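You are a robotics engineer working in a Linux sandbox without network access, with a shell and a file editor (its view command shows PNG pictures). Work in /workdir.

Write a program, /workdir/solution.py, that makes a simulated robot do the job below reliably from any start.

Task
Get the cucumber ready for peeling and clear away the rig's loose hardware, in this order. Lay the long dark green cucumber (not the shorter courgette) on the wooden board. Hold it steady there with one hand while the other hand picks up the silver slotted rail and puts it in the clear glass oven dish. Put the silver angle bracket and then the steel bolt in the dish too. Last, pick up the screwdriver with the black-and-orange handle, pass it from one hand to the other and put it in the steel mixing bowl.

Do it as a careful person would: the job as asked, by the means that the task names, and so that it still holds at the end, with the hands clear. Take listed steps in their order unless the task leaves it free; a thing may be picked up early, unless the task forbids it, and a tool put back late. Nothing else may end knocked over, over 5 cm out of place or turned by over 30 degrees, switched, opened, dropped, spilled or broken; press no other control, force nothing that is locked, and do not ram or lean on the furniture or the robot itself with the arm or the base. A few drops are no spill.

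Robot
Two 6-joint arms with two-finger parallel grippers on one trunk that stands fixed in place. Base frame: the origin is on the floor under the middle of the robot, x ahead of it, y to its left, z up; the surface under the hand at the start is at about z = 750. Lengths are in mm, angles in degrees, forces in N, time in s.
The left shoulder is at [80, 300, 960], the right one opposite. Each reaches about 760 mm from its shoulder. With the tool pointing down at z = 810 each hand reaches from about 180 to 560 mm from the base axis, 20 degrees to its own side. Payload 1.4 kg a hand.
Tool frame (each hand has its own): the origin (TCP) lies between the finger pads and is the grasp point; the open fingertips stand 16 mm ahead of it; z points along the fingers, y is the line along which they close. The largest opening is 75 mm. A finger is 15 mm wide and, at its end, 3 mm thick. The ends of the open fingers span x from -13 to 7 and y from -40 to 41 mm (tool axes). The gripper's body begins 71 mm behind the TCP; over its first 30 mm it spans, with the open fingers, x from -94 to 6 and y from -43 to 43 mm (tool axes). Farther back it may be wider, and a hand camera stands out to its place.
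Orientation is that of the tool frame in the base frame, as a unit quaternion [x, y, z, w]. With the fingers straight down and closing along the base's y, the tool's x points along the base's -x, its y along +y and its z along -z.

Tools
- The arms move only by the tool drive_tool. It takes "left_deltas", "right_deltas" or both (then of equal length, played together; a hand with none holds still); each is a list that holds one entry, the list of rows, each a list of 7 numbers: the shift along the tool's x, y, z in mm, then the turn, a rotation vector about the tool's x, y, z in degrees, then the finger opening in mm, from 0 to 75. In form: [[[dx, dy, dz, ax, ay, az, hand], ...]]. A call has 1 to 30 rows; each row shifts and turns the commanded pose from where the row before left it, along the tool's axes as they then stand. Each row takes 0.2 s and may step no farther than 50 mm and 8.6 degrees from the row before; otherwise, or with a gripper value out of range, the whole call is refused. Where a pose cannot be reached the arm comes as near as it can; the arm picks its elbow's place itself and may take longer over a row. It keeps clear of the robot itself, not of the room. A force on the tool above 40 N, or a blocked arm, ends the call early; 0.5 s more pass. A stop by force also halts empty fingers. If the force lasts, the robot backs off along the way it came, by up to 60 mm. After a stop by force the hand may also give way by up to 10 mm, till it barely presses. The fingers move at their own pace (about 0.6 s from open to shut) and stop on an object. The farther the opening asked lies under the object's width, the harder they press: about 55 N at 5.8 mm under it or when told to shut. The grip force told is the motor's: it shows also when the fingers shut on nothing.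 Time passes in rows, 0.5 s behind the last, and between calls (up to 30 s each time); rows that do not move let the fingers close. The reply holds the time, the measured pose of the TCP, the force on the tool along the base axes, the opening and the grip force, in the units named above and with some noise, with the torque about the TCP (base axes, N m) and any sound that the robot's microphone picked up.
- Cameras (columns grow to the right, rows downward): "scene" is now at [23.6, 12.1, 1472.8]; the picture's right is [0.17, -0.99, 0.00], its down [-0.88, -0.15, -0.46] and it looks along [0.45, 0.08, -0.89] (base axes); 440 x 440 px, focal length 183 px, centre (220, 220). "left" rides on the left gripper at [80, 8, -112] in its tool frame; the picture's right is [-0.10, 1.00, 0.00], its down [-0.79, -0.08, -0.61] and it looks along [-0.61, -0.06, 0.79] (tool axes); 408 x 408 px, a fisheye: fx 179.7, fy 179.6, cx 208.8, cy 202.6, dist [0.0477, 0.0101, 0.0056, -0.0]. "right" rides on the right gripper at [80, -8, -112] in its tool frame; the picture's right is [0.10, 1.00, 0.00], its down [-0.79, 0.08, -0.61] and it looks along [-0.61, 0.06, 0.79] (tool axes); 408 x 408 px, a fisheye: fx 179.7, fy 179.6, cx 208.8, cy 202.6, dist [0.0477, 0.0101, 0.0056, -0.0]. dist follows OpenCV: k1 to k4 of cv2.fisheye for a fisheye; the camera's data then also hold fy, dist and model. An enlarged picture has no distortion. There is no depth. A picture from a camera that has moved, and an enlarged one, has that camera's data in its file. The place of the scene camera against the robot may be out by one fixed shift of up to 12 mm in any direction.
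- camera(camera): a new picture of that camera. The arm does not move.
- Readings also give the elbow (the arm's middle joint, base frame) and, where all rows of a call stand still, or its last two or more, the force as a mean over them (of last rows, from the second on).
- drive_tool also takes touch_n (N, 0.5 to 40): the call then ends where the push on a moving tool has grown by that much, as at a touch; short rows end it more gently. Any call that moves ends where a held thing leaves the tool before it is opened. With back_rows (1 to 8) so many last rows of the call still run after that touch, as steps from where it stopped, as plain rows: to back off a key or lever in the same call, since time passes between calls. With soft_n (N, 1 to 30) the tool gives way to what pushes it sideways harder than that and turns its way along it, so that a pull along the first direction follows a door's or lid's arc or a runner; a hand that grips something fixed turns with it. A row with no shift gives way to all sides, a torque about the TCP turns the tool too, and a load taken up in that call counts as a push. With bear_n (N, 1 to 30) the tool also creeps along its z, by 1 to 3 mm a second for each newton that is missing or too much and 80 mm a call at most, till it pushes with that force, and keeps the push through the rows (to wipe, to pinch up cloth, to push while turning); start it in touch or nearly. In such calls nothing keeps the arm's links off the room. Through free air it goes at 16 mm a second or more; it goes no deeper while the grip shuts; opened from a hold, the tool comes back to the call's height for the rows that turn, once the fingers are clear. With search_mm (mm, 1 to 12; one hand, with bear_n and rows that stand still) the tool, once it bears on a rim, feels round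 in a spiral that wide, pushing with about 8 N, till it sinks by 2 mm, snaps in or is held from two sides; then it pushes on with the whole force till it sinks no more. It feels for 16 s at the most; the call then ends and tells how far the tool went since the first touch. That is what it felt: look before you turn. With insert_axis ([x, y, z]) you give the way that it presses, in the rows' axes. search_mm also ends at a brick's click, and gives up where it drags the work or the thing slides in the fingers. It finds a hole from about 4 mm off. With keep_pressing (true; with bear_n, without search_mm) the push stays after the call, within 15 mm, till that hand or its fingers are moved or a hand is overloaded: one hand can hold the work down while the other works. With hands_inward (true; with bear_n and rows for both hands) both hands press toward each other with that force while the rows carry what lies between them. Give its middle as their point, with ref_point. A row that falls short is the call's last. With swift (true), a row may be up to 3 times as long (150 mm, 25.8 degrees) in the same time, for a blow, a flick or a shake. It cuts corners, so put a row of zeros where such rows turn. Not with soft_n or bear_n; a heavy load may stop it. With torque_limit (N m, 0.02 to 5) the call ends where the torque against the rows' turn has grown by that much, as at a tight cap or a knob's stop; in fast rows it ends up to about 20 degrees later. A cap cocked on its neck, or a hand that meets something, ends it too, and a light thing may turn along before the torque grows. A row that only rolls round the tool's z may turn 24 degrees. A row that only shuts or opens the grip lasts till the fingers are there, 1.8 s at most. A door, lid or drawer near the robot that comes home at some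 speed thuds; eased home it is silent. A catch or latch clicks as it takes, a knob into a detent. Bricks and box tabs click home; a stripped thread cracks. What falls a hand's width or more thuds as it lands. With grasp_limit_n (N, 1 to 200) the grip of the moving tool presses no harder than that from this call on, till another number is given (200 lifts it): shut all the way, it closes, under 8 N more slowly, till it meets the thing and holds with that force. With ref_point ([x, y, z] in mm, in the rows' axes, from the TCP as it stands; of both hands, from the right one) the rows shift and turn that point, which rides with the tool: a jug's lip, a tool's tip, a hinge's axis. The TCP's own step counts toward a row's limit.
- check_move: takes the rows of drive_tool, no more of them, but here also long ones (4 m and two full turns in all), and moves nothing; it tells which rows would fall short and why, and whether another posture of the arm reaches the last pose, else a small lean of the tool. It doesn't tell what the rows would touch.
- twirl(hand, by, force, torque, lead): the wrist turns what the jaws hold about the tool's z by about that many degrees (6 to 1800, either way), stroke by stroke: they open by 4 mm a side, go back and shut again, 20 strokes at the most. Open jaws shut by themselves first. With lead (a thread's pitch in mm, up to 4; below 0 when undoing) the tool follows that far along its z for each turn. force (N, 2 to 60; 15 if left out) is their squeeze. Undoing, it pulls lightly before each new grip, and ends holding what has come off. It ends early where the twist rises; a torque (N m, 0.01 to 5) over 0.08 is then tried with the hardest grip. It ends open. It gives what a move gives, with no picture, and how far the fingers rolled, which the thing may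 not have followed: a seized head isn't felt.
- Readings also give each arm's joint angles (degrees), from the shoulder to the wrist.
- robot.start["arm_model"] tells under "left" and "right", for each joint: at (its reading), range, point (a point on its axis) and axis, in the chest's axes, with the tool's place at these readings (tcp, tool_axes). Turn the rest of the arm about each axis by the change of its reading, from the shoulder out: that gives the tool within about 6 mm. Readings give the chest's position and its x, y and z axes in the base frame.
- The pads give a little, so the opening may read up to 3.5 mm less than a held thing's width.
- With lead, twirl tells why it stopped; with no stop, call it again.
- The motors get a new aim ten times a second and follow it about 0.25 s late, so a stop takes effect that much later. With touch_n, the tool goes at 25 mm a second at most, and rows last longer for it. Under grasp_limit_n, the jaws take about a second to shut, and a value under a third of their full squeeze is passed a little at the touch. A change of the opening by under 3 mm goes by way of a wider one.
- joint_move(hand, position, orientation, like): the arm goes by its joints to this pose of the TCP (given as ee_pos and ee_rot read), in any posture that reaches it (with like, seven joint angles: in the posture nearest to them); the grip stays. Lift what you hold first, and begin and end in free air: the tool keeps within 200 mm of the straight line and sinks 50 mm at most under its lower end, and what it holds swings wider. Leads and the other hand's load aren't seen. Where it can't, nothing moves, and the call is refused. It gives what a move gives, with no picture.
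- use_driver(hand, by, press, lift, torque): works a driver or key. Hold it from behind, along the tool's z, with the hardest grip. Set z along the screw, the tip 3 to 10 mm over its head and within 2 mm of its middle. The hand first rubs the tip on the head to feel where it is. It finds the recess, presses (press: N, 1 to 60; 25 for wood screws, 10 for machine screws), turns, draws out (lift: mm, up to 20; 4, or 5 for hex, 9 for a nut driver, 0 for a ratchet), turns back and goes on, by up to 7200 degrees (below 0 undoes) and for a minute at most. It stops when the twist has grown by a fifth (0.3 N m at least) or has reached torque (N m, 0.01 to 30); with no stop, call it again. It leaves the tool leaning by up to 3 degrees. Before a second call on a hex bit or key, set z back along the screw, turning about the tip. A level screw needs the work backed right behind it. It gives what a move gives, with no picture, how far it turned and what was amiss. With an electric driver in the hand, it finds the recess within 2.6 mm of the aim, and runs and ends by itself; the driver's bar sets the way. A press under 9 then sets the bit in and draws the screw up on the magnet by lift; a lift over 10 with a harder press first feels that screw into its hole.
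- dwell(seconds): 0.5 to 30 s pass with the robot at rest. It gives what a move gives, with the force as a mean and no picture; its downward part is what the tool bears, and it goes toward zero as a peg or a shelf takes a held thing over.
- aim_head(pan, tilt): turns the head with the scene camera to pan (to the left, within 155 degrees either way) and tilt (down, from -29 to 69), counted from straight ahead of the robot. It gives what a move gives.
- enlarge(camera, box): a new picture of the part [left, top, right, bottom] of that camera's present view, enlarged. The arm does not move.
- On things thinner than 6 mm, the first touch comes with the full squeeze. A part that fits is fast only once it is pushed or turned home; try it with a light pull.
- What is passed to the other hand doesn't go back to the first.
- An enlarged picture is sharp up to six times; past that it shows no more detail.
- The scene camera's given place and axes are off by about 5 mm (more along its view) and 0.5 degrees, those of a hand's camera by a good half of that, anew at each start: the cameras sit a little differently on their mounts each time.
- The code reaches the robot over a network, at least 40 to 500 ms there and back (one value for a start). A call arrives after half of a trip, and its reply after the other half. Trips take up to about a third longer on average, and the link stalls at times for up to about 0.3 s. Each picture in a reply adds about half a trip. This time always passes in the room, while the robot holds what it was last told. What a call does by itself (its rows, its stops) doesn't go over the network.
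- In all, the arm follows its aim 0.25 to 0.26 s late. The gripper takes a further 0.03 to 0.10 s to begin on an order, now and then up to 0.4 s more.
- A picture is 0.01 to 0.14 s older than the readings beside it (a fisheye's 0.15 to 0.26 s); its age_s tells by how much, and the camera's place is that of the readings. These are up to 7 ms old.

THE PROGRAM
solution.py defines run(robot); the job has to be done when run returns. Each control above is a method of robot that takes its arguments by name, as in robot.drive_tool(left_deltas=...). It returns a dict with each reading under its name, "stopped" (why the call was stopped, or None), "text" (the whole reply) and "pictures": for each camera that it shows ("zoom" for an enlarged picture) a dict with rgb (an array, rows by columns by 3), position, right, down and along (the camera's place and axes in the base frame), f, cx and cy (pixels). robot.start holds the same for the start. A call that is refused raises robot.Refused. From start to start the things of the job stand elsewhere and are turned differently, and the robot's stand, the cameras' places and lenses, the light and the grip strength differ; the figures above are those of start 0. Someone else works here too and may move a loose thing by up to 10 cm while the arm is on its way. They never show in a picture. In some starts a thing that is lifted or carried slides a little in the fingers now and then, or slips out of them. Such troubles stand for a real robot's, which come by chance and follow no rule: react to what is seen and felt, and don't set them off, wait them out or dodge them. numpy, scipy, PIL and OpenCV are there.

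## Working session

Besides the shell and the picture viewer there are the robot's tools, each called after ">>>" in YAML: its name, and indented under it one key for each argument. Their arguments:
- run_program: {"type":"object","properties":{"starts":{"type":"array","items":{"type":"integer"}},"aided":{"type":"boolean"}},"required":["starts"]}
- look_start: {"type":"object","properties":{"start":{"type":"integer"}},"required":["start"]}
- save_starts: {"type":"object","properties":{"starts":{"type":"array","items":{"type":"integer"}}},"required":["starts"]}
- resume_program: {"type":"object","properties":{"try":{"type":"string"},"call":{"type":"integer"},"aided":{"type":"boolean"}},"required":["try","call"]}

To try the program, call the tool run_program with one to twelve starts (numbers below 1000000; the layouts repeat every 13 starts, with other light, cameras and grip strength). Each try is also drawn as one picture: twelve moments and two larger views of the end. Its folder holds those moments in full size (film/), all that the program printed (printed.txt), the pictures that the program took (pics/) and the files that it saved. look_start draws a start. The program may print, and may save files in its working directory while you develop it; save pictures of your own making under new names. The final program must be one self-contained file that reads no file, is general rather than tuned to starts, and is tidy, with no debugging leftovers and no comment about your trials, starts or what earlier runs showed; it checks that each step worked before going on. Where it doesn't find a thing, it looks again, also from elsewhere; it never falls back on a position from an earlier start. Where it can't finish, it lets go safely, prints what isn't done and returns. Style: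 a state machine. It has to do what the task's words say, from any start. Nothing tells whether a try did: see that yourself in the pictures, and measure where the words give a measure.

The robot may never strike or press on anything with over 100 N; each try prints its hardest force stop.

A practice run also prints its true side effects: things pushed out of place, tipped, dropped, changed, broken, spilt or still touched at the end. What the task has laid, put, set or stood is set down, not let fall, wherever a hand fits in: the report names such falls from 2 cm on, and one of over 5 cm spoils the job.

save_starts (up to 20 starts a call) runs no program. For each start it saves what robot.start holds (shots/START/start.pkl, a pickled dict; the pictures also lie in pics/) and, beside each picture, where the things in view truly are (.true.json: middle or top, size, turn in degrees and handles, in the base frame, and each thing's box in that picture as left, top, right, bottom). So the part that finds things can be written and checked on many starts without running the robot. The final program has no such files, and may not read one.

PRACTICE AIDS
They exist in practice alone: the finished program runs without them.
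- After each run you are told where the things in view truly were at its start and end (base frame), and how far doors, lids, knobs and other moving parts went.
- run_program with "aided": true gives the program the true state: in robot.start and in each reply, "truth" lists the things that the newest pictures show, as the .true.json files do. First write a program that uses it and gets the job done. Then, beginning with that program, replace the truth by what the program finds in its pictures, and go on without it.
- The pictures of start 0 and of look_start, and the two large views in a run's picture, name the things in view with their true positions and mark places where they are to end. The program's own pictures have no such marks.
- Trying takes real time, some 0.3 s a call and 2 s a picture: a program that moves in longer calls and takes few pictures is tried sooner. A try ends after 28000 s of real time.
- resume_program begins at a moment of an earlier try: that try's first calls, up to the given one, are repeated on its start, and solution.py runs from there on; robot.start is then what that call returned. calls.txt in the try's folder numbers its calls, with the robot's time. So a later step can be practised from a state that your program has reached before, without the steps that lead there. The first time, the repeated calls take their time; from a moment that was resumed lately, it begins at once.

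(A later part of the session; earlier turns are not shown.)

```bash
cd /workdir && cat dev/p2_shapes.py dev/p3_vision.py
```

```text
# ---------------------------------------------------------------- shapes

CORNERS = np.array(list(itertools.product((-1.0, 1.0), repeat=3)))
BALL = np.array([np.cos(up) * heading(around) + np.sin(up) * UP
                 for up in np.radians([-60, -30, 0, 30, 60]) for around in range(0, 360, 30)] + [UP, -UP])


class Block:
    """A box with edges rounded by a radius; with no width and height it is a capsule."""

    def __init__(self, centre, half, radius=0.0, colour=None, R=None):
        self.pose, self.half, self.radius, self.colour = Pose(centre, R), np.array(half, float), radius, colour
        corners = np.unique(self.pose.to_world(CORNERS * self.half), axis=0)
        self.cloud = (corners[:, None] + radius * BALL).reshape(-1, 3) if radius else corners
        # Upright faces mirror the table, so only the top of a box surely shows its own colour.
        self.face = self.cloud if radius or R is not None else corners[corners[:, 2] > self.pose.p[2]]

    def distance(self, points):
        out = abs(self.pose.to_local(points)) - self.half
        return np.linalg.norm(np.maximum(out, 0), axis=-1) + np.minimum(out.max(-1), 0) - self.radius

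    def skin(self, spacing):
        """Points all over the surface, for tests of clearance."""
        steps = [np.linspace(-h, h, int(np.ceil(2 * h / spacing)) + 1) for h in self.half]
        points = self.pose.to_world(list(itertools.product(*steps)))
        if self.radius:
            points = (points[:, None] + self.radius * BALL[::1 if self.radius > 25 else 5]).reshape(-1, 3)
        return points[self.distance(points) > -0.5]


class Rod:
    """A cut cone around a line along x: from (x, radius) to (x, radius), at a height."""

    def __init__(self, start, end, height, colour):
        self.xs, self.radii = np.transpose([start, end]).astype(float)
        self.height, self.colour = height, colour
        self.cloud = self.face = np.array([(x, r * np.cos(a), height + r * np.sin(a))
                                           for x, r in (start, end) for a in np.radians(range(0, 360, 30))])

    def distance(self, points):
        x = points[..., 0]
        out = np.stack([abs(x - self.xs.mean()) - np.ptp(self.xs) / 2,
                        np.hypot(points[..., 1], points[..., 2] - self.height) - np.interp(x, self.xs, self.radii)])
        return np.linalg.norm(np.maximum(out, 0), axis=0) + np.minimum(out.max(0), 0)

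    def skin(self, spacing):
        rings = self.cloud.reshape(2, -1, 3)
        return np.linspace(*rings, 2 + int(np.ptp(self.xs) / spacing / 2)).reshape(-1, 3)


class Shell:
    """The wall of a round bowl, from its profile of radii and heights."""

    def __init__(self, profile, colour):
        self.profile, self.colour = np.array(profile, float), colour
        rings = [[r * heading(a) + z * UP for a in range(0, 360, 10)] for r, z in self.profile]
        self.cloud, self.face = np.concatenate(rings), np.array(rings[-1])

    def distance(self, points):
        flat = np.stack([np.hypot(points[..., 0], points[..., 1]), points[..., 2]], -1)[..., None, :]
        start, along = self.profile[:-1], np.diff(self.profile, axis=0)
        part = np.clip(((flat - start) * along).sum(-1) / (along ** 2).sum(-1), 0, 1)
        return np.linalg.norm(flat - start - part[..., None] * along, axis=-1).min(-1) - 1

    def height(self, points):
        return np.interp(np.hypot(points[..., 0], points[..., 1]), *self.profile.T, right=0)


def capsule(start, end, radius):
    along = unit(end - start)
    side = unit(np.cross(along, [0.31, 0.57, 0.76]))
    return Block((start + end) / 2, [np.linalg.norm(end - start) / 2, 0, 0], radius,
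                 R=np.c_[along, side, np.cross(along, side)])


class Shape:
    """A thing as it rests: x along its length, z up from what it lies on.

    period is the turn after which it looks the same; balance is its centre of mass."""

    def __init__(self, name, blocks, period=360, balance=(0, 0, 0)):
        self.name, self.blocks, self.period, self.balance = name, blocks, period, np.array(balance, float)
        self.cloud = np.concatenate([block.cloud for block in blocks])
        self.low, self.high = self.cloud.min(0), self.cloud.max(0)
        self.reach = np.linalg.norm(self.cloud[:, :2], axis=1).max()
        self.rise = max((block.cloud[:, 2].max() for block in blocks if block.colour), default=self.high[2])

    def skin(self):
        return np.concatenate([block.skin(12) for block in self.blocks])


class Thing:
    """A shape at a pose."""

    def __init__(self, shape, pose):
        self.shape, self.pose = shape, pose

    def distance(self, points, far=40.0):
        """How far each point is from the thing; what is farther than far counts as far."""
        local = self.pose.to_local(points)
        near = ((local > self.shape.low - far) & (local < self.shape.high + far)).all(-1)
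        result = np.full(near.shape, far, float)
        if near.any():
            result[near] = np.min([block.distance(local[near]) for block in self.shape.blocks], axis=0)
        return np.minimum(result, far)

    def clouds(self):
        return [self.pose.to_world(block.cloud) for block in self.shape.blocks]

    def skin(self):
        return self.pose.to_world(self.shape.skin)


CUCUMBER = Shape("cucumber", [Rod(start, end, 24, "green") for start, end in itertools.pairwise(
    [(-147, 16), (-132, 22), (50, 23), (110, 18), (142, 6)])], balance=(-7, 0, 24))
RAIL = Shape("rail", [Block((0, 0, 10), (75, 10, 10), 0, "metal")], 180, (0, 0, 10))
BRACKET = Shape("bracket", [Block((0, 0, 2), (40, 20, 2), 0, "metal"),
                            Block((0, -18, 20), (40, 2, 20), 0, "metal")], balance=(0, -8.5, 11.5))
BOLT = Shape("bolt", [Block((3.5, 0, 6), (25.5, 4, 5), 0, "metal"),
                      Block((-25.5, 0, 8.5), (3.5, 6, 8.5), 0, "metal")], balance=(-8, 0, 7))
SCREWDRIVER = Shape("screwdriver", [Rod((-101, 11), (-86, 16), 15.5, "orange"),
                                    Rod((-86, 16), (-50, 16.5), 15.5, "dark"),
                                    Rod((-50, 16.5), (-24, 13), 15.5, "dark"),
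                                    Rod((-24, 13), (0, 12), 15.5, "orange"),
                                    Rod((0, 3), (85, 3), 15, "metal"),
                                    Rod((85, 3), (101, 2), 15, "dark")], balance=(-35, 0, 15.5))
BOARD = Shape("board", [Block((0, 0, 11), (170, 120, 11), 0, "wood")], 180)
BOWL = Shape("bowl", [Shell([(0, 5), (44, 5), (62, 16), (78, 33), (92, 56), (102, 80), (109, 100)], "grey")], 0)
DISH = Shape("dish", [Block((0, 0, 3), (105, 80, 3))]
             + [Block((0, s * 83, 30), (115, 6, 30)) for s in (-1, 1)]
             + [Block((s * 109, 0, 30), (6, 89, 30)) for s in (-1, 1)]
             + [Block((s * 127, 0, 56), (13, 48, 4)) for s in (-1, 1)]
             + [Block((s * 100, t * 74, 30), (0, 0, 20), 10) for s in (-1, 1) for t in (-1, 1)], 180)
GOURD = Shape("gourd", [Block((0, 0, 50), (88, 0, 0), 50, "plant")], 180)
GAUGE = Shape("gauge", [Block((0, 0, 10), (125, 110, 10), 0, "steel"), Block((0, 0, 120), (110, 55, 120)),
                        Block((0, 0, 320), (0, 0, 70), 25)], 180)
# The robot's own front: the plate that carries the arms, and their feet.
TRUNK = Thing(Shape("trunk", [Block((20, 0, 840), (150, 450, 16))]
                    + [Block((60, y, 900), (0, 0, 40), 50) for y in (-300, 300)]), Pose())

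# What things are put on or in: the height of its floor, and how far that reaches from the middle.
FLOORS = {BOARD: (22.0, np.array([170.0, 120.0])), DISH: (6.0, np.array([105.0, 79.0])),
          BOWL: (6.0, np.array([80.0, 80.0]))}


def rounded_rectangle(half_x, half_y, radius, height):
    return np.array([np.array([sx * (half_x - radius), sy * (half_y - radius), height])
                     + radius * heading(90 * k + a)
                     for k, (sx, sy) in enumerate([(1, 1), (-1, 1), (-1, -1), (1, -1)])
                     for a in range(0, 91, 15)])


def dish_outline(margin):
    return np.r_[rounded_rectangle(114 + margin, 88 + margin, 33 + margin, 60),
                 rounded_rectangle(104 + margin, 78 + margin, 30 + margin, 0)]


DISH_RIM, DISH_EDGE, DISH_HALO = rounded_rectangle(112.5, 86.5, 33, 60), dish_outline(2), dish_outline(9)

# Cuts through a finger, from its tip back: tool z, least x, greatest x, thickness.
FINGER = np.array([(16, -6, 3, 2.5), (8, -12, 4, 4), (0, -19, 5, 6), (-12, -29, 5, 10), (-28, -46, 6, 21),
                   (-42, -63, 6, 28), (-50, -90, 6, 29), (-68, -95, 6, 27)], float)
PALM = Block((-45, 0, -72), (50, 44, 14))
WRIST = [Block((-45, 0, -125), (0, 0, 20), 32), Block((-45, 0, -185), (0, 0, 0), 66),
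         Block((82, 0, -116), (0, 8, 0), 15), Block((30, 0, -122), (50, 4, 0), 8)]


def finger_cut(cut, side, opening, across=2):
    z, least, greatest, thick = cut
    return [(x, side * (opening / 2 + y), z) for x in np.linspace(least, greatest, across) for y in (0, thick)]


def jaw_clouds(opening):
    """The fingers and the palm as convex pieces, in the tool frame."""
    return [PALM.cloud] + [np.array(finger_cut(a, side, opening) + finger_cut(b, side, opening))
                           for a, b in zip(FINGER, FINGER[1:]) for side in (-1, 1)]


@functools.lru_cache(maxsize=None)
def hand_skin(opening):
    """Points all over the hand, in the tool frame."""
    depths = np.r_[16:-30:-4, -34:-70:-8]
    cuts = np.array([depths] + [np.interp(-depths, -FINGER[:, 0], FINGER[:, k]) for k in (1, 2, 3)]).T
    fingers = [point for cut in cuts for side in (-1, 1)
               for point in finger_cut(cut, side, opening, 2 + int((cut[2] - cut[1]) / 20))]
    return np.concatenate([fingers, PALM.skin(22)] + [block.skin(40) for block in WRIST])


@functools.lru_cache(maxsize=None)
def hand_shape(opening):
    """The hand as something to keep clear of, in the tool frame."""
    fingers = [Block(((least + 5) / 2, side * (opening + thick) / 2, (front + z) / 2),
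                     ((5 - least) / 2, thick / 2, (front - z) / 2))
               for front, (z, least, _, thick) in zip((16, 0, -12, -28, -42), FINGER[[2, 3, 4, 5, 7]])
               for side in (-1, 1)]
    return Shape("hand", fingers + [PALM] + WRIST)


# ---------------------------------------------------------------- finding things

def soft(*margins):
    """From -1 (one of the margins is missed) to 1 (all are met)."""
    return np.clip(np.min(margins, axis=0), -1, 1).astype(np.float32)


class Map:
    """Pictures from one place, laid out on the table's plane, with evidence for each colour."""

    def __init__(self, views, centre, half, step=1.0, in_the_way=()):
        points = table_points(centre, half, step)
        self.origin, self.step, self.eye = points[0, 0, :2], step, views[0].pose.p
        image = np.zeros(points.shape, np.float32)
        self.seen = np.zeros(points.shape[:2], bool)
        for view in views:
            colours, inside = view.sample(points)
            image[inside] = colours[inside]
            self.seen |= inside
        self.seen = cv2.erode(self.seen.astype(np.uint8), np.ones((5, 5))) > 0
        self.seen = self.cover(in_the_way, 5)
        self.image = image = cv2.GaussianBlur(image, (0, 0), 0.8)
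        table = table_colour(np.concatenate([view.rgb[::2, ::2].reshape(-1, 3) for view in views]))
        if table is None:
            table, self.seen = np.ones(3, np.float32), np.zeros_like(self.seen)
        red, yellow = np.subtract(chroma(image), np.reshape(chroma(table), (2, 1, 1)))
        light = image[..., 1] / table[1]
        greenness = 0.45 * yellow - red
        grey = np.minimum((-0.49 - yellow) / 0.07, (0.07 - greenness) / 0.04)
        bare = soft((yellow + 0.2) / 0.06, (0.12 - abs(red)) / 0.04)
        wood = soft((0.14 - abs(yellow + 0.35)) / 0.05, (0.11 - abs(red + 0.05)) / 0.04, (light - 0.5) / 0.1)
        green = soft((greenness - 0.04) / 0.05, (-0.2 - red) / 0.05)
        dark = soft(grey, (0.72 - light) / 0.1)
        backdrop = cv2.morphologyEx(light, cv2.MORPH_CLOSE, np.ones((35, 35)))
        metal = soft(grey, (light - 0.68) / 0.1)
        teal = soft((-0.38 - red) / 0.05, (-0.7 - yellow) / 0.05)
        self.evidence = {
            "metal": metal, "dark": dark, "grey": soft(grey), "teal": teal, "steel": np.maximum(teal, metal),
            "orange": soft((red - 0.09) / 0.05, (-0.12 - yellow) / 0.06),
            "wood": np.maximum(wood, 0) - np.maximum(bare, 0),
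            "green": np.maximum(soft(green, -teal, (1.0 - light) / 0.1), np.minimum(dark, 0)),
            "plant": soft(green, (light - 0.6) / 0.1),
            "line": np.clip((0.86 - light / (np.minimum(backdrop, 1.1) + 0.02)) / 0.15, 0, 1).astype(np.float32)}

    def pixels(self, points):
        """Column and row at which points above the table show."""
        stretch = (self.eye[2] - TABLE) / np.maximum(self.eye[2] - points[..., 2:], 20)
        return ((self.eye[:2] + (points[..., :2] - self.eye[:2]) * stretch - self.origin) / self.step)[..., ::-1]

    def place(self, pixel, height):
        flat = self.origin + self.step * np.asarray(pixel)[::-1]
        return self.eye[:2] + (flat - self.eye[:2]) * (self.eye[2] - height) / (self.eye[2] - TABLE)

    def cover(self, things, margin=2):
        """Which pixels are in sight and not taken up by these things."""
        taken = np.zeros(self.seen.shape, np.uint8)
        for thing in things:
            for cloud in thing.clouds():
                if thing.shape in FLOORS and cloud[:, 2].max() < TABLE + 30:
                    continue        # a floor hides nothing that lies on it
                corners = np.round(self.pixels(cloud)).astype(np.int32)
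                cv2.fillConvexPoly(taken, cv2.convexHull(corners), 1)
        return self.seen & (cv2.dilate(taken, np.ones((2 * margin + 1,) * 2)) == 0)

    def shows(self, colour, point):
        corner = np.round(self.pixels(point)).astype(int) - 3
        return window((self.evidence[colour] > 0) & self.seen, corner, (7, 7)).mean() > 0.3

    def blobs(self, colour, free, least, most):
        """The outlines of the patches of a colour with an area (mm2) in this range, largest first."""
        mask = ((self.evidence[colour] > 0) & free).astype(np.uint8)
        mask = cv2.morphologyEx(mask, cv2.MORPH_CLOSE, np.ones((3, 3)))
        outlines = cv2.findContours(mask, cv2.RETR_EXTERNAL, cv2.CHAIN_APPROX_SIMPLE)[0]
        return sorted((o for o in outlines if least < cv2.contourArea(o) * self.step ** 2 < most),
                      key=cv2.contourArea, reverse=True)


class Matcher:
    """Scores poses of one shape against one map.

    There is a layer of evidence for each coloured block, and a last one for what surrounds it."""

    def __init__(self, chart, shape, others=()):
        self.chart, self.shape = chart, shape
        self.free = chart.cover(others)
        self.blocks = [block for block in shape.blocks if block.colour]
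        if shape is DISH:
            self.layers = [chart.evidence["line"] * self.free, -0.5 * chart.evidence["line"] * self.free]
        else:
            self.layers = [chart.evidence[block.colour] * self.free for block in self.blocks]
            self.layers.append(0.7 * np.maximum(self.layers[0], 0))

    def stencil(self, pose, shrink=1):
        """A picture of the shape that holds the number of a layer (from 1) in each pixel, and its corner."""
        def outline(cloud):
            return cv2.convexHull((self.chart.pixels(pose.to_world(cloud)) * 16 / shrink).astype(np.int32))

        if self.shape is DISH:
            patches = [(outline(DISH_HALO), 2), (outline(DISH_EDGE), 0)]
        else:
            eye = pose.to_local(self.chart.eye)
            far_first = sorted(enumerate(self.blocks, 1), key=lambda item: -item[1].distance(eye))
            patches = [(outline(b.cloud), len(self.layers)) for b in self.blocks if b.face is not b.cloud]
            patches += [(outline(block.face), layer) for layer, block in far_first]
        corners = np.concatenate([patch[0][:, 0] for patch in patches]) // 16
        low = corners.min(0) - 10
        picture = np.zeros((corners.max(0) - low + 11)[::-1], np.uint8)
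        for polygon, layer in patches:
            cv2.fillConvexPoly(picture, polygon - 16 * low, layer, shift=4)
        if self.shape is DISH:
            cv2.polylines(picture, [outline(DISH_RIM) - 16 * low], True, 1, 2 if shrink == 1 else 1, shift=4)
        return picture, low

    def score(self, pose):
        picture, low = self.stencil(pose)
        return self.chart.step ** 2 * sum(float(window(layer, low, picture.shape)[picture == k].sum())
                                          for k, layer in enumerate(self.layers, 1))

    def tally(self, pose):
        """For each block and then for a ring around the shape: the area, how much of it is in sight,
        and how much shows the colour."""
        picture, low = self.stencil(pose)
        ring = cv2.dilate(picture, np.ones((19, 19))) > 0
        ring &= (cv2.dilate(picture, np.ones((7, 7))) == 0) & (self.shape is not DISH)
        parts = [picture == k for k in range(1, len(self.layers))] + [ring]
        free = window(self.free, low, picture.shape)
        return self.chart.step ** 2 * np.array([
            (part.sum(), free[part].sum(), (window(layer, low, picture.shape)[part] > 0).sum())
            for part, layer in zip(parts, self.layers)], float)

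    def sweep(self, centre, radius, turns, shrink):
        """The best pose on a coarse grid around a centre, for each turn: (score, pose)."""
        small = [cv2.blur(layer, (shrink, shrink))[::shrink, ::shrink] for layer in self.layers]
        spacing = shrink * self.chart.step
        pad = (np.broadcast_to(radius, 2) / spacing).astype(int)
        top = centre[2] + self.shape.rise
        spacing *= (self.chart.eye[2] - top) / (self.chart.eye[2] - TABLE)
        found = []
        for yaw in turns:
            picture, low = self.stencil(upright(*centre, yaw), shrink)
            total = sum(cv2.matchTemplate(window(layer, low - pad[::-1], np.add(picture.shape, 2 * pad)),
                                          (picture == k).astype(np.float32), cv2.TM_CCORR)
                        for k, layer in enumerate(small, 1))
            x, y = centre[:2] + spacing * (np.array(np.unravel_index(total.argmax(), total.shape)) - pad)
            found.append((float(total.max()), upright(x, y, centre[2], yaw)))
        return found


def window(array, corner, shape):
    """A part of an array, with zeros where it reaches over the edge."""
    part = np.zeros(shape, array.dtype)
    top, left = max(corner[1], 0), max(corner[0], 0)
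    inner = array[top:max(corner[1] + shape[0], 0), left:max(corner[0] + shape[1], 0)]
    part[top - corner[1]:, left - corner[0]:][:inner.shape[0], :inner.shape[1]] = inner
    return part


def climb(score, start, steps, rounds=4):
    """Pattern search for the values with the highest score; the steps halve from round to round."""
    best, values = score(start), np.array(start, float)
    for scale in 0.5 ** np.arange(rounds):
        for _ in range(12):
            before = best
            for step in scale * np.r_[steps, -steps]:
                trial = score(values + step)
                if trial > best:
                    best, values = trial, values + step
            if best == before:
                break
    return best, values


def polish(matchers, pose):
    """The best upright pose near this one, and its score."""
    def at(values):
        return pose @ upright(values[0], values[1], 0, values[2])

    spin = min(4.0, 250 / matchers[0].shape.reach)
    steps = np.diag([3.0, 3.0, spin])[:3 if matchers[0].shape.period else 2]
    best, values = climb(lambda v: sum(m.score(at(v)) for m in matchers), np.zeros(3), steps)
    return best, at(values)


def judge(matchers, pose):
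    """How much of a shape at this pose is in sight, and how well that looks like it (both 0 to 1)."""
    tallies = np.array([matcher.tally(pose) for matcher in matchers])
    in_sight = (tallies[:, :-1, 1].sum(1) / tallies[:, :-1, 0].sum(1)).max()
    _, shown, coloured = tallies.sum(0).T
    share = coloured / np.maximum(shown, 1)
    weight = np.sqrt(shown[:-1]) + 1e-6
    return in_sight, np.average(share[:-1], weights=weight) - max(0.0, share[-1] - 0.3)


# How each shape is searched for: the colour and area (mm2) of the patches that may hold it, how far
# from a patch's middle to look, the steps in degrees and pixels, how well it must match, and how
# much of it must be in sight where it was not seen before.
Search = collections.namedtuple("Search", "colour least most radius turn shrink match sight")
SEARCH = {
    BOARD: Search("wood", 15000, 150000, 90, 6, 6, 0.7, 0.6),
    BOWL: Search(None, 0, 0, 0, 1, 5, 0.8, 0.6),
    DISH: Search(None, 0, 0, 0, 3, 3, 0.6, 0.6),
    GAUGE: Search("teal", 2500, 150000, 120, 15, 6, 0.7, 0.35),
    GOURD: Search("plant", 4000, 60000, 90, 10, 6, 0.7, 0.35),
    CUCUMBER: Search("green", 2500, 30000, 90, 6, 4, 0.7, 0.6),
    SCREWDRIVER: Search("orange", 90, 2500, 110, 8, 2, 0.5, 0.8),
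    RAIL: Search("metal", 700, 16000, 70, 6, 2, 0.72, 0.75),
    BRACKET: Search("metal", 500, 16000, 50, 10, 2, 0.68, 0.6),
    BOLT: Search("metal", 110, 1800, 30, 10, 1, 0.55, 0.8),
}


def full_length(charts, pose):
    """Whether both ends of a cucumber at this pose show: the courgette is too short for that."""
    return all(any(chart.shows("green", pose.to_world([x, 0, 24])) for chart in charts) for x in (-128, 122))


def locate(matchers, ground, centre, radius, known=None):
    """The pose of a shape, if enough of it shows within the radius of the centre, else None.

    ground gives the height of what a thing would rest on at a place; known is its last pose."""
    shape = matchers[0].shape
    search = SEARCH[shape]
    turns = np.arange(0, shape.period or 1, search.turn)
    leads = []
    for matcher in matchers:
        chart = matcher.chart
        seeds, span = [centre[:2]], np.minimum(radius, np.array(chart.seen.shape) * chart.step / 2)
        if search.colour:
            span = search.radius
            seeds = [chart.place(cv2.minAreaRect(blob)[0], TABLE + shape.rise)
                     for blob in chart.blobs(search.colour, matcher.free, search.least, search.most)]
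            seeds = [seed for seed in seeds if np.linalg.norm(seed - centre[:2]) < radius + span][:8]
        for seed in seeds:
            found = matcher.sweep(np.r_[seed, ground(seed)], span, turns, search.shrink)
            found.sort(key=lambda lead: -lead[0])
            reverse = [lead for lead in found if lead[1].R[:, 0] @ found[0][1].R[:, 0] < 0]
            leads += [found[0][1]] + [lead[1] for lead in reverse[:shape.period == 360]]
    leads.sort(key=lambda lead: -judge(matchers, lead)[1])
    fits = [polish(matchers, lead) for lead in leads[:5]]
    if known:
        score, pose = polish(matchers, known)
        fits.append((1.04 * score, pose))
    for _, pose in sorted(fits, key=lambda fit: -fit[0]):
        in_sight, match = judge(matchers, pose)
        if match < search.match or np.linalg.norm(pose.p[:2] - centre[:2]) > radius:
            continue
        if known and np.linalg.norm(pose.p - known.p) < 130:
            if in_sight > 0.3:
                return pose
        elif in_sight > search.sight and (shape is not CUCUMBER or full_length([m.chart for m in matchers], pose)):
            return pose
    return None
```

```bash
cd /workdir && cat dev/p4_robot.py dev/p5_planning.py
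```

```text
# ---------------------------------------------------------------- the robot's head and arms

class Trouble(Exception):
    """A step did not go as meant."""


class Slipped(Trouble):
    """What a hand held has left it."""


class Head:
    """The scene camera, set right by the lines on the table."""

    TILES = [np.array([x, y, TABLE]) for x in (330, 650) for y in (-320, 0, 320)]

    def __init__(self, robot):
        self.robot, self.fix = robot, Pose()
        robot.aim_head(pan=0, tilt=60)
        self.whole = View(robot.camera(camera="scene")["pictures"]["scene"])
        self.phase = None

    def zoom(self, point, half=190):
        size = 2 * int(self.whole.focal[0] * half / self.whole.pose.to_local(point)[2])
        left, top = np.clip(self.whole.project(point) - size / 2, 0, self.whole.size - size).astype(int).tolist()
        reply = self.robot.enlarge(camera="scene", box=[left, top, left + size, top + size])
        return self.corrected(View(reply["pictures"]["zoom"]))

    def corrected(self, view):
        view.pose = self.fix @ view.pose
        return view

    def overview(self):
        """Pictures of the whole table. The first ones also find the camera's tilt and the grid's phase."""
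        views = [self.corrected(View(self.robot.camera(camera="scene")["pictures"]["scene"]))]
        views += [self.zoom(point) for point in self.TILES]
        if self.phase is None:
            found = [grid_marks(view, point, 260) for view, point in zip(views[1:], self.TILES)]
            rays, axis, weight = marks = [np.concatenate(part) for part in zip(*found)]
            pose = views[1].pose
            waves = weight[:, None] * np.exp(2j * np.pi * pose.to_world(rays) / PITCH)
            phase = np.array([np.angle(waves[axis == k, k].sum()) for k in (0, 1)]) * PITCH / 2 / np.pi
            step, _, _ = fit_grid(marks, pose, Pose(), phase, spread_of(30, 2))
            self.phase = phase - step[:2]
            self.fix = pose.nudged(np.r_[0, 0, step[2:]]) @ pose.inverse()
            views = [self.corrected(view) for view in views]
        return views


class Arm:
    """One arm with its hand and camera. All poses are true ones, as far as its pictures tell."""

    # How far each joint's command must lead to overcome its friction.
    LEAD = np.radians([0.2, 0.45, 0.4, 0.35, 0.2, 0.25])
    DRIFT = np.diag(np.r_[np.zeros(6), 0.7, 0.7, 0.7, np.radians([0.1, 0.1, 0.1])] ** 2)

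    def __init__(self, robot, name):
        self.robot, self.name, self.side = robot, name, 1 if name == "left" else -1
        self.model = Kinematics(robot.start["arm_model"][name], robot.start["chest position"])
        self.doubt = np.diag(np.r_[np.radians([0.6, 0.6, 0.6, 4, 4, 4]), 12, 12, 8, np.radians([0.8] * 3)] ** 2)
        self.opening, self.sense = OPEN, np.zeros(6)
        self.load = None        # the Thing that it holds, in the tool frame
        self.read(robot.start)
        self.mount = self.model.as_read(self.joints).inverse() @ View(robot.start["pictures"][name]).pose
        self.mount_known = False

    def read(self, reply):
        tool = Pose(reply[f"{self.name}_ee_pos"], Rotation.from_quat(reply[f"{self.name}_ee_rot"]).as_matrix())
        self.joints = self.model.refine(np.radians(reply[f"{self.name}_joint angles"])[Kinematics.JOINTS], tool)
        self.width = reply[f"{self.name}_width"]

    @property
    def pose(self):
        return self.model.true(self.joints)

    def held(self):
        return Thing(self.load.shape, self.pose @ self.load.pose)

    def body(self, joints=None, opening=None):
        """The hand and the links as Things."""
        tool, corners = self.model.skeleton(self.joints if joints is None else joints)
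        links = [capsule(start, end, 48) for start, end in itertools.pairwise(corners)]
        return [Thing(hand_shape(round(opening or self.width)), tool), Thing(Shape("arm", links), Pose())]

    def drive(self, rows, **options):
        rows = [[*map(float, row), float(self.opening)] for row in rows]
        reply = self.robot.drive_tool(**{f"{self.name}_deltas": [rows]}, **options)
        self.read(reply)
        return reply["stopped"]

    def grip(self, opening):
        """Open or shut the fingers; returns the width at which they stop."""
        if opening > 0:
            self.load = None
        self.opening = opening
        self.drive([np.zeros(6)] * 3)
        return self.width

    def check_load(self):
        if self.load and self.width < GRIPS[self.load.shape].least:
            name, self.load = self.load.shape.name, None
            raise Slipped(f"the {name} slipped out of the {self.name} hand")

    def move(self, path, pace=32.0, touch=None):
        """Run smoothly through these joint positions, at up to pace mm a row.

        Returns whether a touch of that many newtons ended the move."""
        path = np.array([self.joints, *path])
        poses = [self.model.as_read(joints) for joints in path]
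        steps = np.array([a.step_to(b) for a, b in itertools.pairwise(poses)])
        way = np.cumsum(np.r_[0, np.maximum(np.linalg.norm(steps[:, :3], axis=1),
                                            280 * np.linalg.norm(steps[:, 3:], axis=1))])
        count = int(1.6 * way[-1] / pace) + 1
        marks = way[-1] * (1 - np.cos(np.linspace(0, np.pi, count + 1))) / 2
        stages = np.array([np.interp(marks, way, column) for column in path.T]).T
        rows, aim, turned = [], self.model.as_read(self.joints + self.LEAD * self.sense), self.joints
        for joints in stages[1:]:
            moving = abs(joints - turned) > 0.0015
            self.sense = np.where(moving, np.sign(joints - turned), self.sense)
            turned = np.where(moving, joints, turned)
            last, aim = aim, self.model.as_read(joints + self.LEAD * self.sense)
            step = last.inverse() @ aim
            rows.append(np.r_[step.p, np.degrees(rotvec(step.R))])
        rows.append(np.zeros(6))
        for first in range(0, len(rows), 30):
            stopped = self.drive(rows[first:first + 30], **({"touch_n": touch} if touch else {}))
            if stopped:
                self.grip(self.opening)
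            self.check_load()
            if stopped and not touch:
                raise Trouble(f"the {self.name} arm was stopped: {stopped}")
            if stopped:
                return True
        return False

    def line(self, start, goal):
        """Joint positions along the straight way between two poses, or None if it is out of reach."""
        step = start.step_to(goal)
        parts = np.linspace(0, 1, 2 + int(np.linalg.norm(step[:3]) / 12))[1:, None] * step
        joints, room = self.model.solve(
            Pose(start.p + parts[:, :3], Rotation.from_rotvec(parts[:, 3:]).as_matrix() @ start.R))
        return joints if room.min() > -1 else None

    def glide(self, goal, pace=16.0, touch=None):
        path = self.line(self.pose, goal)
        if path is None:
            raise Trouble(f"the {self.name} arm cannot reach where it should go")
        return self.move(path, pace, touch)

    def feel_way(self, goal, force=9.0):
        """Go straight to the goal, stopping at what stands in the way. Returns the distance left."""
        left = np.linalg.norm(goal.p - self.pose.p)
        while self.glide(goal, 10, force):
            before, left = left, np.linalg.norm(goal.p - self.pose.p)
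            if left < 3 or before - left < 4:
                return left
        return 0.0

    def settle(self, goal, within=1.5, tries=5):
        """Take out what is left between the tool and the goal."""
        for _ in range(tries):
            miss = self.pose.step_to(goal)
            if np.linalg.norm(miss[:3]) < within and np.linalg.norm(miss[3:]) < 0.025:
                break
            self.glide(goal)

    def look(self, phase):
        """A picture from the hand. The table's lines in it correct the model of the arm."""
        view = View(self.robot.camera(camera=self.name)["pictures"][self.name])
        self.doubt = self.doubt + self.DRIFT
        pose, step = self.pose, np.zeros(6)
        for scales in ((20, 14, 9, 6, 4, 2.5, 1.5, 1.5), (4, 2.5, 1.5, 1.5)):
            view.pose = pose.nudged(step) @ self.mount
            marks = grid_marks(view, 0.6 * view.pose.p + 0.4 * pose.p, 330)
            step, spread, good = fit_grid(marks, pose, self.mount, phase, spread_of(12, 4), step, scales)
        if min((good & (marks[1] == axis)).sum() for axis in (0, 1)) > 35 and good.mean() > 0.5:
            effect = self.model.sensitivity(self.joints)
            gain = self.doubt @ effect.T @ np.linalg.inv(effect @ self.doubt @ effect.T + spread + spread_of(0.3, 0.08))
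            self.model.set_errors(self.model.errors + gain @ step)
            self.doubt = self.doubt - gain @ effect @ self.doubt
        return self.placed(view)

    def zoom(self, point, half=100):
        """An enlarged picture of what lies around a point."""
        aim = self.mount.to_local(self.pose.to_local(point))
        pixel = np.array([204, 204]) + 180 * np.arctan2(np.hypot(*aim[:2]), aim[2]) * unit(aim[:2])
        left, top = np.clip(pixel - half, 50, 358 - 2 * half).astype(int).tolist()
        reply = self.robot.enlarge(camera=self.name, box=[left, top, left + 2 * half, top + 2 * half])
        return self.placed(View(reply["pictures"]["zoom"]))

    def placed(self, view):
        view.pose = self.pose @ self.mount
        view.hide([self.pose.to_world(cloud) for cloud in jaw_clouds(self.width)])
        return view

    def find_fingertips(self):
        """Learn where the camera sits on the hand from where the open fingertips show."""
        view = View(self.robot.enlarge(camera=self.name, box=[140, 130, 280, 270])["pictures"]["zoom"])
        view.pose = self.mount
        tips = np.array([(2.0, side * (self.width / 2 + 1.2), 16.0) for side in (-1, 1)])
        red, rows = cv2.GaussianBlur(view.rgb[..., 0], (0, 0), 0.8), []
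        for tip in tips:
            corner = view.project(tip).astype(int) - 32
            patch = window(red, corner, (64, 64))
            ground, finger = np.median(patch[:6]), np.percentile(patch[-8:], 8)
            dark = (patch < (ground + finger) / 2).astype(np.uint8)
            _, labels, stats, _ = cv2.connectedComponentsWithStats(dark)
            label = np.bincount(labels[-1], dark[-1]).argmax()
            top = stats[label, cv2.CC_STAT_TOP]
            columns = np.nonzero(labels[top:top + 3] == label)[1]
            if ground < 1.8 * finger or not 6 < top < 56 or np.ptp(columns) > 12:
                return
            ray = unit(view.rays(corner + [columns.mean(), top - 0.5]))
            rows.append(np.eye(3) - np.outer(ray, ray))
        eye = np.linalg.solve(sum(rows) + 0.02 * np.eye(3),
                              sum(row @ tip for row, tip in zip(rows, tips)) + 0.02 * self.mount.p)
        if np.linalg.norm(eye - self.mount.p) < 9:
            self.mount, self.mount_known = Pose(eye, self.mount.R), True


# ---------------------------------------------------------------- planning

# How a thing may be gripped: places along it, the line's y, the fingertips' height over what it lies
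# on, the openings to come down with, its width there, and the widths that tell of a good grip.
Grip = collections.namedtuple("Grip", "spots y tips openings width least most")
GRIPS = {
    CUCUMBER: Grip((-7, -37, 23), 0, 6, (75, 64), 47, 30, 56),
    RAIL: Grip((0, -25, 25, -48, 48, -56, 56, -64, 64), 0, 2.5, (44, 32), 20, 12, 30),
    BRACKET: Grip((0, -22, 22), -18, 13, (34, 20), 4, 0.5, 9),
    BOLT: Grip((0, 10, 18), 0, 0.8, (36, 24), 10, 4, 22),
    SCREWDRIVER: Grip((-68,), 0, 2.5, (60, 46), 32, 2.5, 38),
}
COLLAR = np.array([-10.0, 0.0, 15.5])       # where the screwdriver is taken over
LET_GO = 14                                 # how much wider than a thing the fingers open to free it

# How a thing may be set down: the turns, pitches and rolls it may have against what it goes on,
# how far (x and y) from the middle of that, what each mm from the middle costs, the gap to keep
# around it, and how far to press on for its weight to leave the arm.
Lay = collections.namedtuple("Lay", "yaws pitches rolls spread centring gap press")
AROUND, ROLLS = range(0, 360, 15), range(-45, 46, 9)
LAYS = {
    CUCUMBER: Lay((0, 180, -8, 8, 172, 188), (0, -3, 3), (0, -10, 10, -20, 20), (15, 50), 0.12, 10, 7),
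    RAIL: Lay([k + a for k in (0, 180) for a in (0, -10, 10, -22, 22)], (0, -6, 6), ROLLS[1:-1], (30, 60), 0, 8, 4),
    BRACKET: Lay(AROUND, (0, -10, 10), ROLLS[1:-1], (75, 55), 0.01, 8, 4),
    BOLT: Lay(AROUND, (0, -15, 15), ROLLS, (80, 60), 0.01, 8, 4),
    SCREWDRIVER: Lay(AROUND, (-24, -29, -34), ROLLS, (50, 50), 0, 2, 2),
}
ANYWHERE = Lay(AROUND, (0,), ROLLS, (80, 120), 0.01, 10, 5)


def strain(room):
    """What it costs to work with so few degrees left to a joint's end."""
    return np.where(room > 4, np.maximum(18 - room, 0) * 0.6, np.inf)


def clearance(points, obstacles):
    return min([40.0] + [thing.distance(points).min() for thing in obstacles])


def grasps(arm, thing, obstacles):
    """The ways to grip a thing as it lies, best first: (cost, tool pose in the thing's frame, opening)."""
    grip, found = GRIPS[thing.shape], []
    for spot, flip, lean in itertools.product(grip.spots, (0, 180), (0, 12, 24, 36, -12, -24)):
        tool = pointing([spot, grip.y, 0], flip, lean, flip)
        tool = tool.raised(grip.tips - tool.to_world(hand_skin(40))[:, 2].min())
        pose = thing.pose @ tool
        effort = strain(arm.model.solve(pose.shifted(np.outer([0, 70], UP)))[1].min())
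        if effort == np.inf:
            continue
        effort += 0.06 * abs(lean) + 0.1 * abs(spot - thing.shape.balance[0])
        options = []
        for rank, opening in enumerate(grip.openings):
            points = pose.to_world(np.concatenate(
                [hand_skin(width) for width in (opening, (opening + grip.width) // 2, grip.width)]))
            gap = clearance(np.r_[points, points + 25 * UP], obstacles)
            if gap > 1:
                options.append((effort + 3 * rank + 2.5 * max(9 - gap, 0), tool, opening))
        found += sorted(options, key=lambda option: option[0])[:1]
    return sorted(found, key=lambda option: option[0])


class Relief:
    """The heights of all that stands around a place."""

    STEP, HALF = 2.0, 440

    def __init__(self, centre, obstacles):
        points = table_points(centre, self.HALF, self.STEP)
        self.origin, self.field = points[0, 0, :2], points[..., 2].astype(np.float32)
        for thing in obstacles:
            for block, cloud in zip(thing.shape.blocks, thing.clouds()):
                layer = np.zeros_like(self.field)
                if isinstance(block, Shell):
                    layer[:] = TABLE + block.height(points - thing.pose.p)
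                else:
                    cells = np.round((cloud[:, :2] - self.origin) / self.STEP)[:, ::-1].astype(np.int32)
                    cv2.fillConvexPoly(layer, cv2.convexHull(cells), float(cloud[:, 2].max()))
                self.field = np.maximum(self.field, layer)
        self.widened = {}

    def landing(self, places, points, gap):
        """How high the origin of some points stands when they come down over each of the places,
        keeping a gap sideways."""
        if gap not in self.widened:
            size = 2 * round(gap / self.STEP) + 1
            self.widened[gap] = cv2.dilate(self.field, cv2.getStructuringElement(cv2.MORPH_ELLIPSE, (size, size)))
        stride = np.array([len(self.field), 1])
        cells = (np.round((places[:, :2] - self.origin) / self.STEP).astype(int) @ stride)[:, None] \
            + np.round(points[:, :2] / self.STEP).astype(int) @ stride
        return (self.widened[gap].take(cells, mode="clip") - points[:, 2].astype(np.float32)).max(1)


def placement(arm, shape, tool, lay, site, relief, limit=np.inf):
    """The best way to set down a thing around a site (a pose on the floor there): (cost, tool pose).

    tool is the tool's pose in the thing's frame. What costs more than the limit is passed over."""
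    offsets = np.array([(x, y, 0) for x, y in itertools.product(
        *[np.linspace(-s, s, 2 * round(s / 10) + 1) for s in lay.spread])])
    places = site.to_world(offsets)
    turns = site.R @ attitudes(lay.yaws, lay.pitches, lay.rolls)
    turns = turns[(turns @ tool.R)[:, 2, 2] < -0.55]
    samples = places[::max(len(places) // 12, 1), None] + 15 * UP
    turns = turns[arm.model.solve(Pose(samples, turns) @ tool)[1].max(0) > 0]
    hand = tool.to_world(hand_skin(GRIPS[shape].width + LET_GO))
    best = (limit, None)
    for spin in turns:
        cost = lay.centring * np.linalg.norm(offsets, axis=1) + 12 * (1 + (spin @ tool.R)[2, 2]) \
            + (spin @ shape.balance - shape.balance - site.p)[2]
        heights = relief.landing(places, shape.skin @ spin.T, lay.gap)
        if (cost + heights).min() >= best[0]:
            continue
        points = hand @ spin.T
        heights = np.maximum(heights, relief.landing(places, points[points[:, 2] < 130], 8) + 2)
        cost += heights
        if cost.min() < best[0]:
            poses = Pose(np.c_[places[:, :2], heights], spin) @ tool
            cost += strain(arm.model.solve(poses.shifted(np.outer([0, 90], UP)[:, None]))[1].min(0))
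            best = min(best, (cost.min(), poses[cost.argmin()]), key=lambda option: option[0])
    return best


def sweep_clearance(arm, path, obstacles):
    """For each of these joint positions, how near the hand, its load and the forearm come to anything."""
    shell = hand_skin(round(arm.width))
    if arm.load:
        shell = np.r_[shell, arm.load.skin()]
    clouds = []
    for joints in path:
        tool, corners = arm.model.skeleton(joints)
        spine = np.r_[np.linspace(corners[2], corners[3], 6), corners[4:]]
        clouds.append(np.r_[tool.to_world(shell), (spine[:, None] + 46 * BALL[::3]).reshape(-1, 3)])
    clouds = np.array(clouds)
    return np.min([clouds[..., 2].min(1) - TABLE] + [thing.distance(clouds).min(1) for thing in obstacles], axis=0)


def route(arm, goal, obstacles, wanted=22.0):
    """Legs (each a list of joint positions) that lift the hand clear, take it across and down to the goal."""
    shell = np.r_[hand_skin(round(arm.width)), arm.load.skin() if arm.load else np.zeros((0, 3))]

    def aloft(pose, level, outward):
        """The pose with its lowest point at a level, leaning outward if it is not to be reached else."""
        rise = max(level - pose.to_world(shell)[:, 2].min(), 0)
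        away = bearing(pose.p - arm.model.points[0])
        for lean in (0, 12, 24):
            lifted = Pose(pose.p + [outward, 0, rise], turn(heading(away - 90), lean) @ pose.R)
            if arm.model.solve(lifted)[1] > 1:
                return lifted
        return pose

    start, best = arm.pose, (-np.inf, None)
    for level, outward in itertools.product(TABLE + np.array([30, 55, 85, 125, 160, 200]), (0, 45)):
        first, last = aloft(start, level, outward), aloft(goal, level, 0)
        up, down = arm.line(start, first), arm.line(last, goal)
        over, room = arm.model.solve(last)
        if up is None or down is None or room < 0:
            continue
        across = np.linspace(up[-1], over, 3 + int(np.degrees(abs(over - up[-1]).max()) / 3))[1:]
        gaps = [sweep_clearance(arm, leg, obstacles) for leg in ([arm.joints, *up], across, down)]
        spare = min(gaps[0].min() - min(gaps[0][0] - 3, 8), gaps[1].min() - wanted,
                    gaps[2].min() - min(gaps[2][-1] - 3, 8))
        legs = [leg for leg, length in ((up, first.p - start.p), (across, 9), (down, last.p - goal.p))
                if np.linalg.norm(length) > 3]
        if spare > 0:
            return legs
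        best = max(best, (spare, legs), key=lambda option: option[0])
    if best[0] < -14:
        raise Trouble(f"no clear way for the {arm.name} arm")
    return best[1]


def takeovers():
    """The tool poses, in the screwdriver's frame, with which its collar may be gripped from above."""
    return [pointing(COLLAR + 2 * UP, flip, lean, flip) for flip in (0, 180) for lean in (0, 15, 30, -15)]


def meeting(giver, taker, onward, obstacles):
    """Where to pass the screwdriver: the giver's pose, and the taker's pose in the screwdriver's frame.

    onward holds, for each of the takeovers, what it costs to go on from it."""
    hold = giver.load.pose.inverse()
    spots = np.array([(x, y, z) for x in (330, 400) for y in (-120, -40, 40, 120, 200) for z in (850, 890)], float)
    turns = attitudes(range(0, 360, 20), (0, -20, 20, -40, 40), range(0, 360, 20))
    turns = turns[(turns @ hold.R)[:, 2, 2] < -0.15]
    drivers = Pose(spots[:, None] - turns @ COLLAR, turns)
    giving, room = giver.model.solve(drivers @ hold)
    fit = room > 12
    drivers, giving = drivers[fit], giving[fit]
    base = strain(room[fit]) + 0.06 * (drivers.p[:, 2] - 830) + 12 * abs(drivers.R[:, 2, 0])
    giver_hand, options = Thing(hand_shape(round(giver.width)), hold), []
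    for (tool, ahead), roll in itertools.product(zip(takeovers(), onward), (110, 135, 160, -160, -135, -110)):
        spin = turn([1, 0, 0], roll)
        take = Pose(COLLAR - spin @ COLLAR, spin) @ tool
        gap = giver_hand.distance(take.to_world(hand_skin(60))).min()
        if gap > 12 and ahead < np.inf:
            taking, room = taker.model.solve(drivers @ take)
            room = np.minimum(room, taker.model.solve(drivers @ take.backed(70))[1])
            cost = base + ahead + strain(room) + max(25 - gap, 0) + 14 * (drivers.R @ take.R)[:, 2, 2].clip(-1, 1)
            cost += 8 * (drivers.R @ hold.R)[:, 2, 2]
            options += [(cost[k], k, take, taking[k]) for k in np.argsort(cost)[:60] if cost[k] < np.inf]
    for _, k, take, taking in sorted(options, key=lambda option: option[0])[:400]:
        others = obstacles + giver.body(giving[k])[1:]
        waiting = taker.model.solve(drivers[k] @ take.backed(70))[0]
        if min(sweep_clearance(giver, [giving[k]], obstacles + taker.body(taking)[1:]).min(),
               sweep_clearance(taker, [taking, waiting], others).min()) > 24:
            return drivers[k] @ hold, take
    raise Trouble("no place where both hands can meet")
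```

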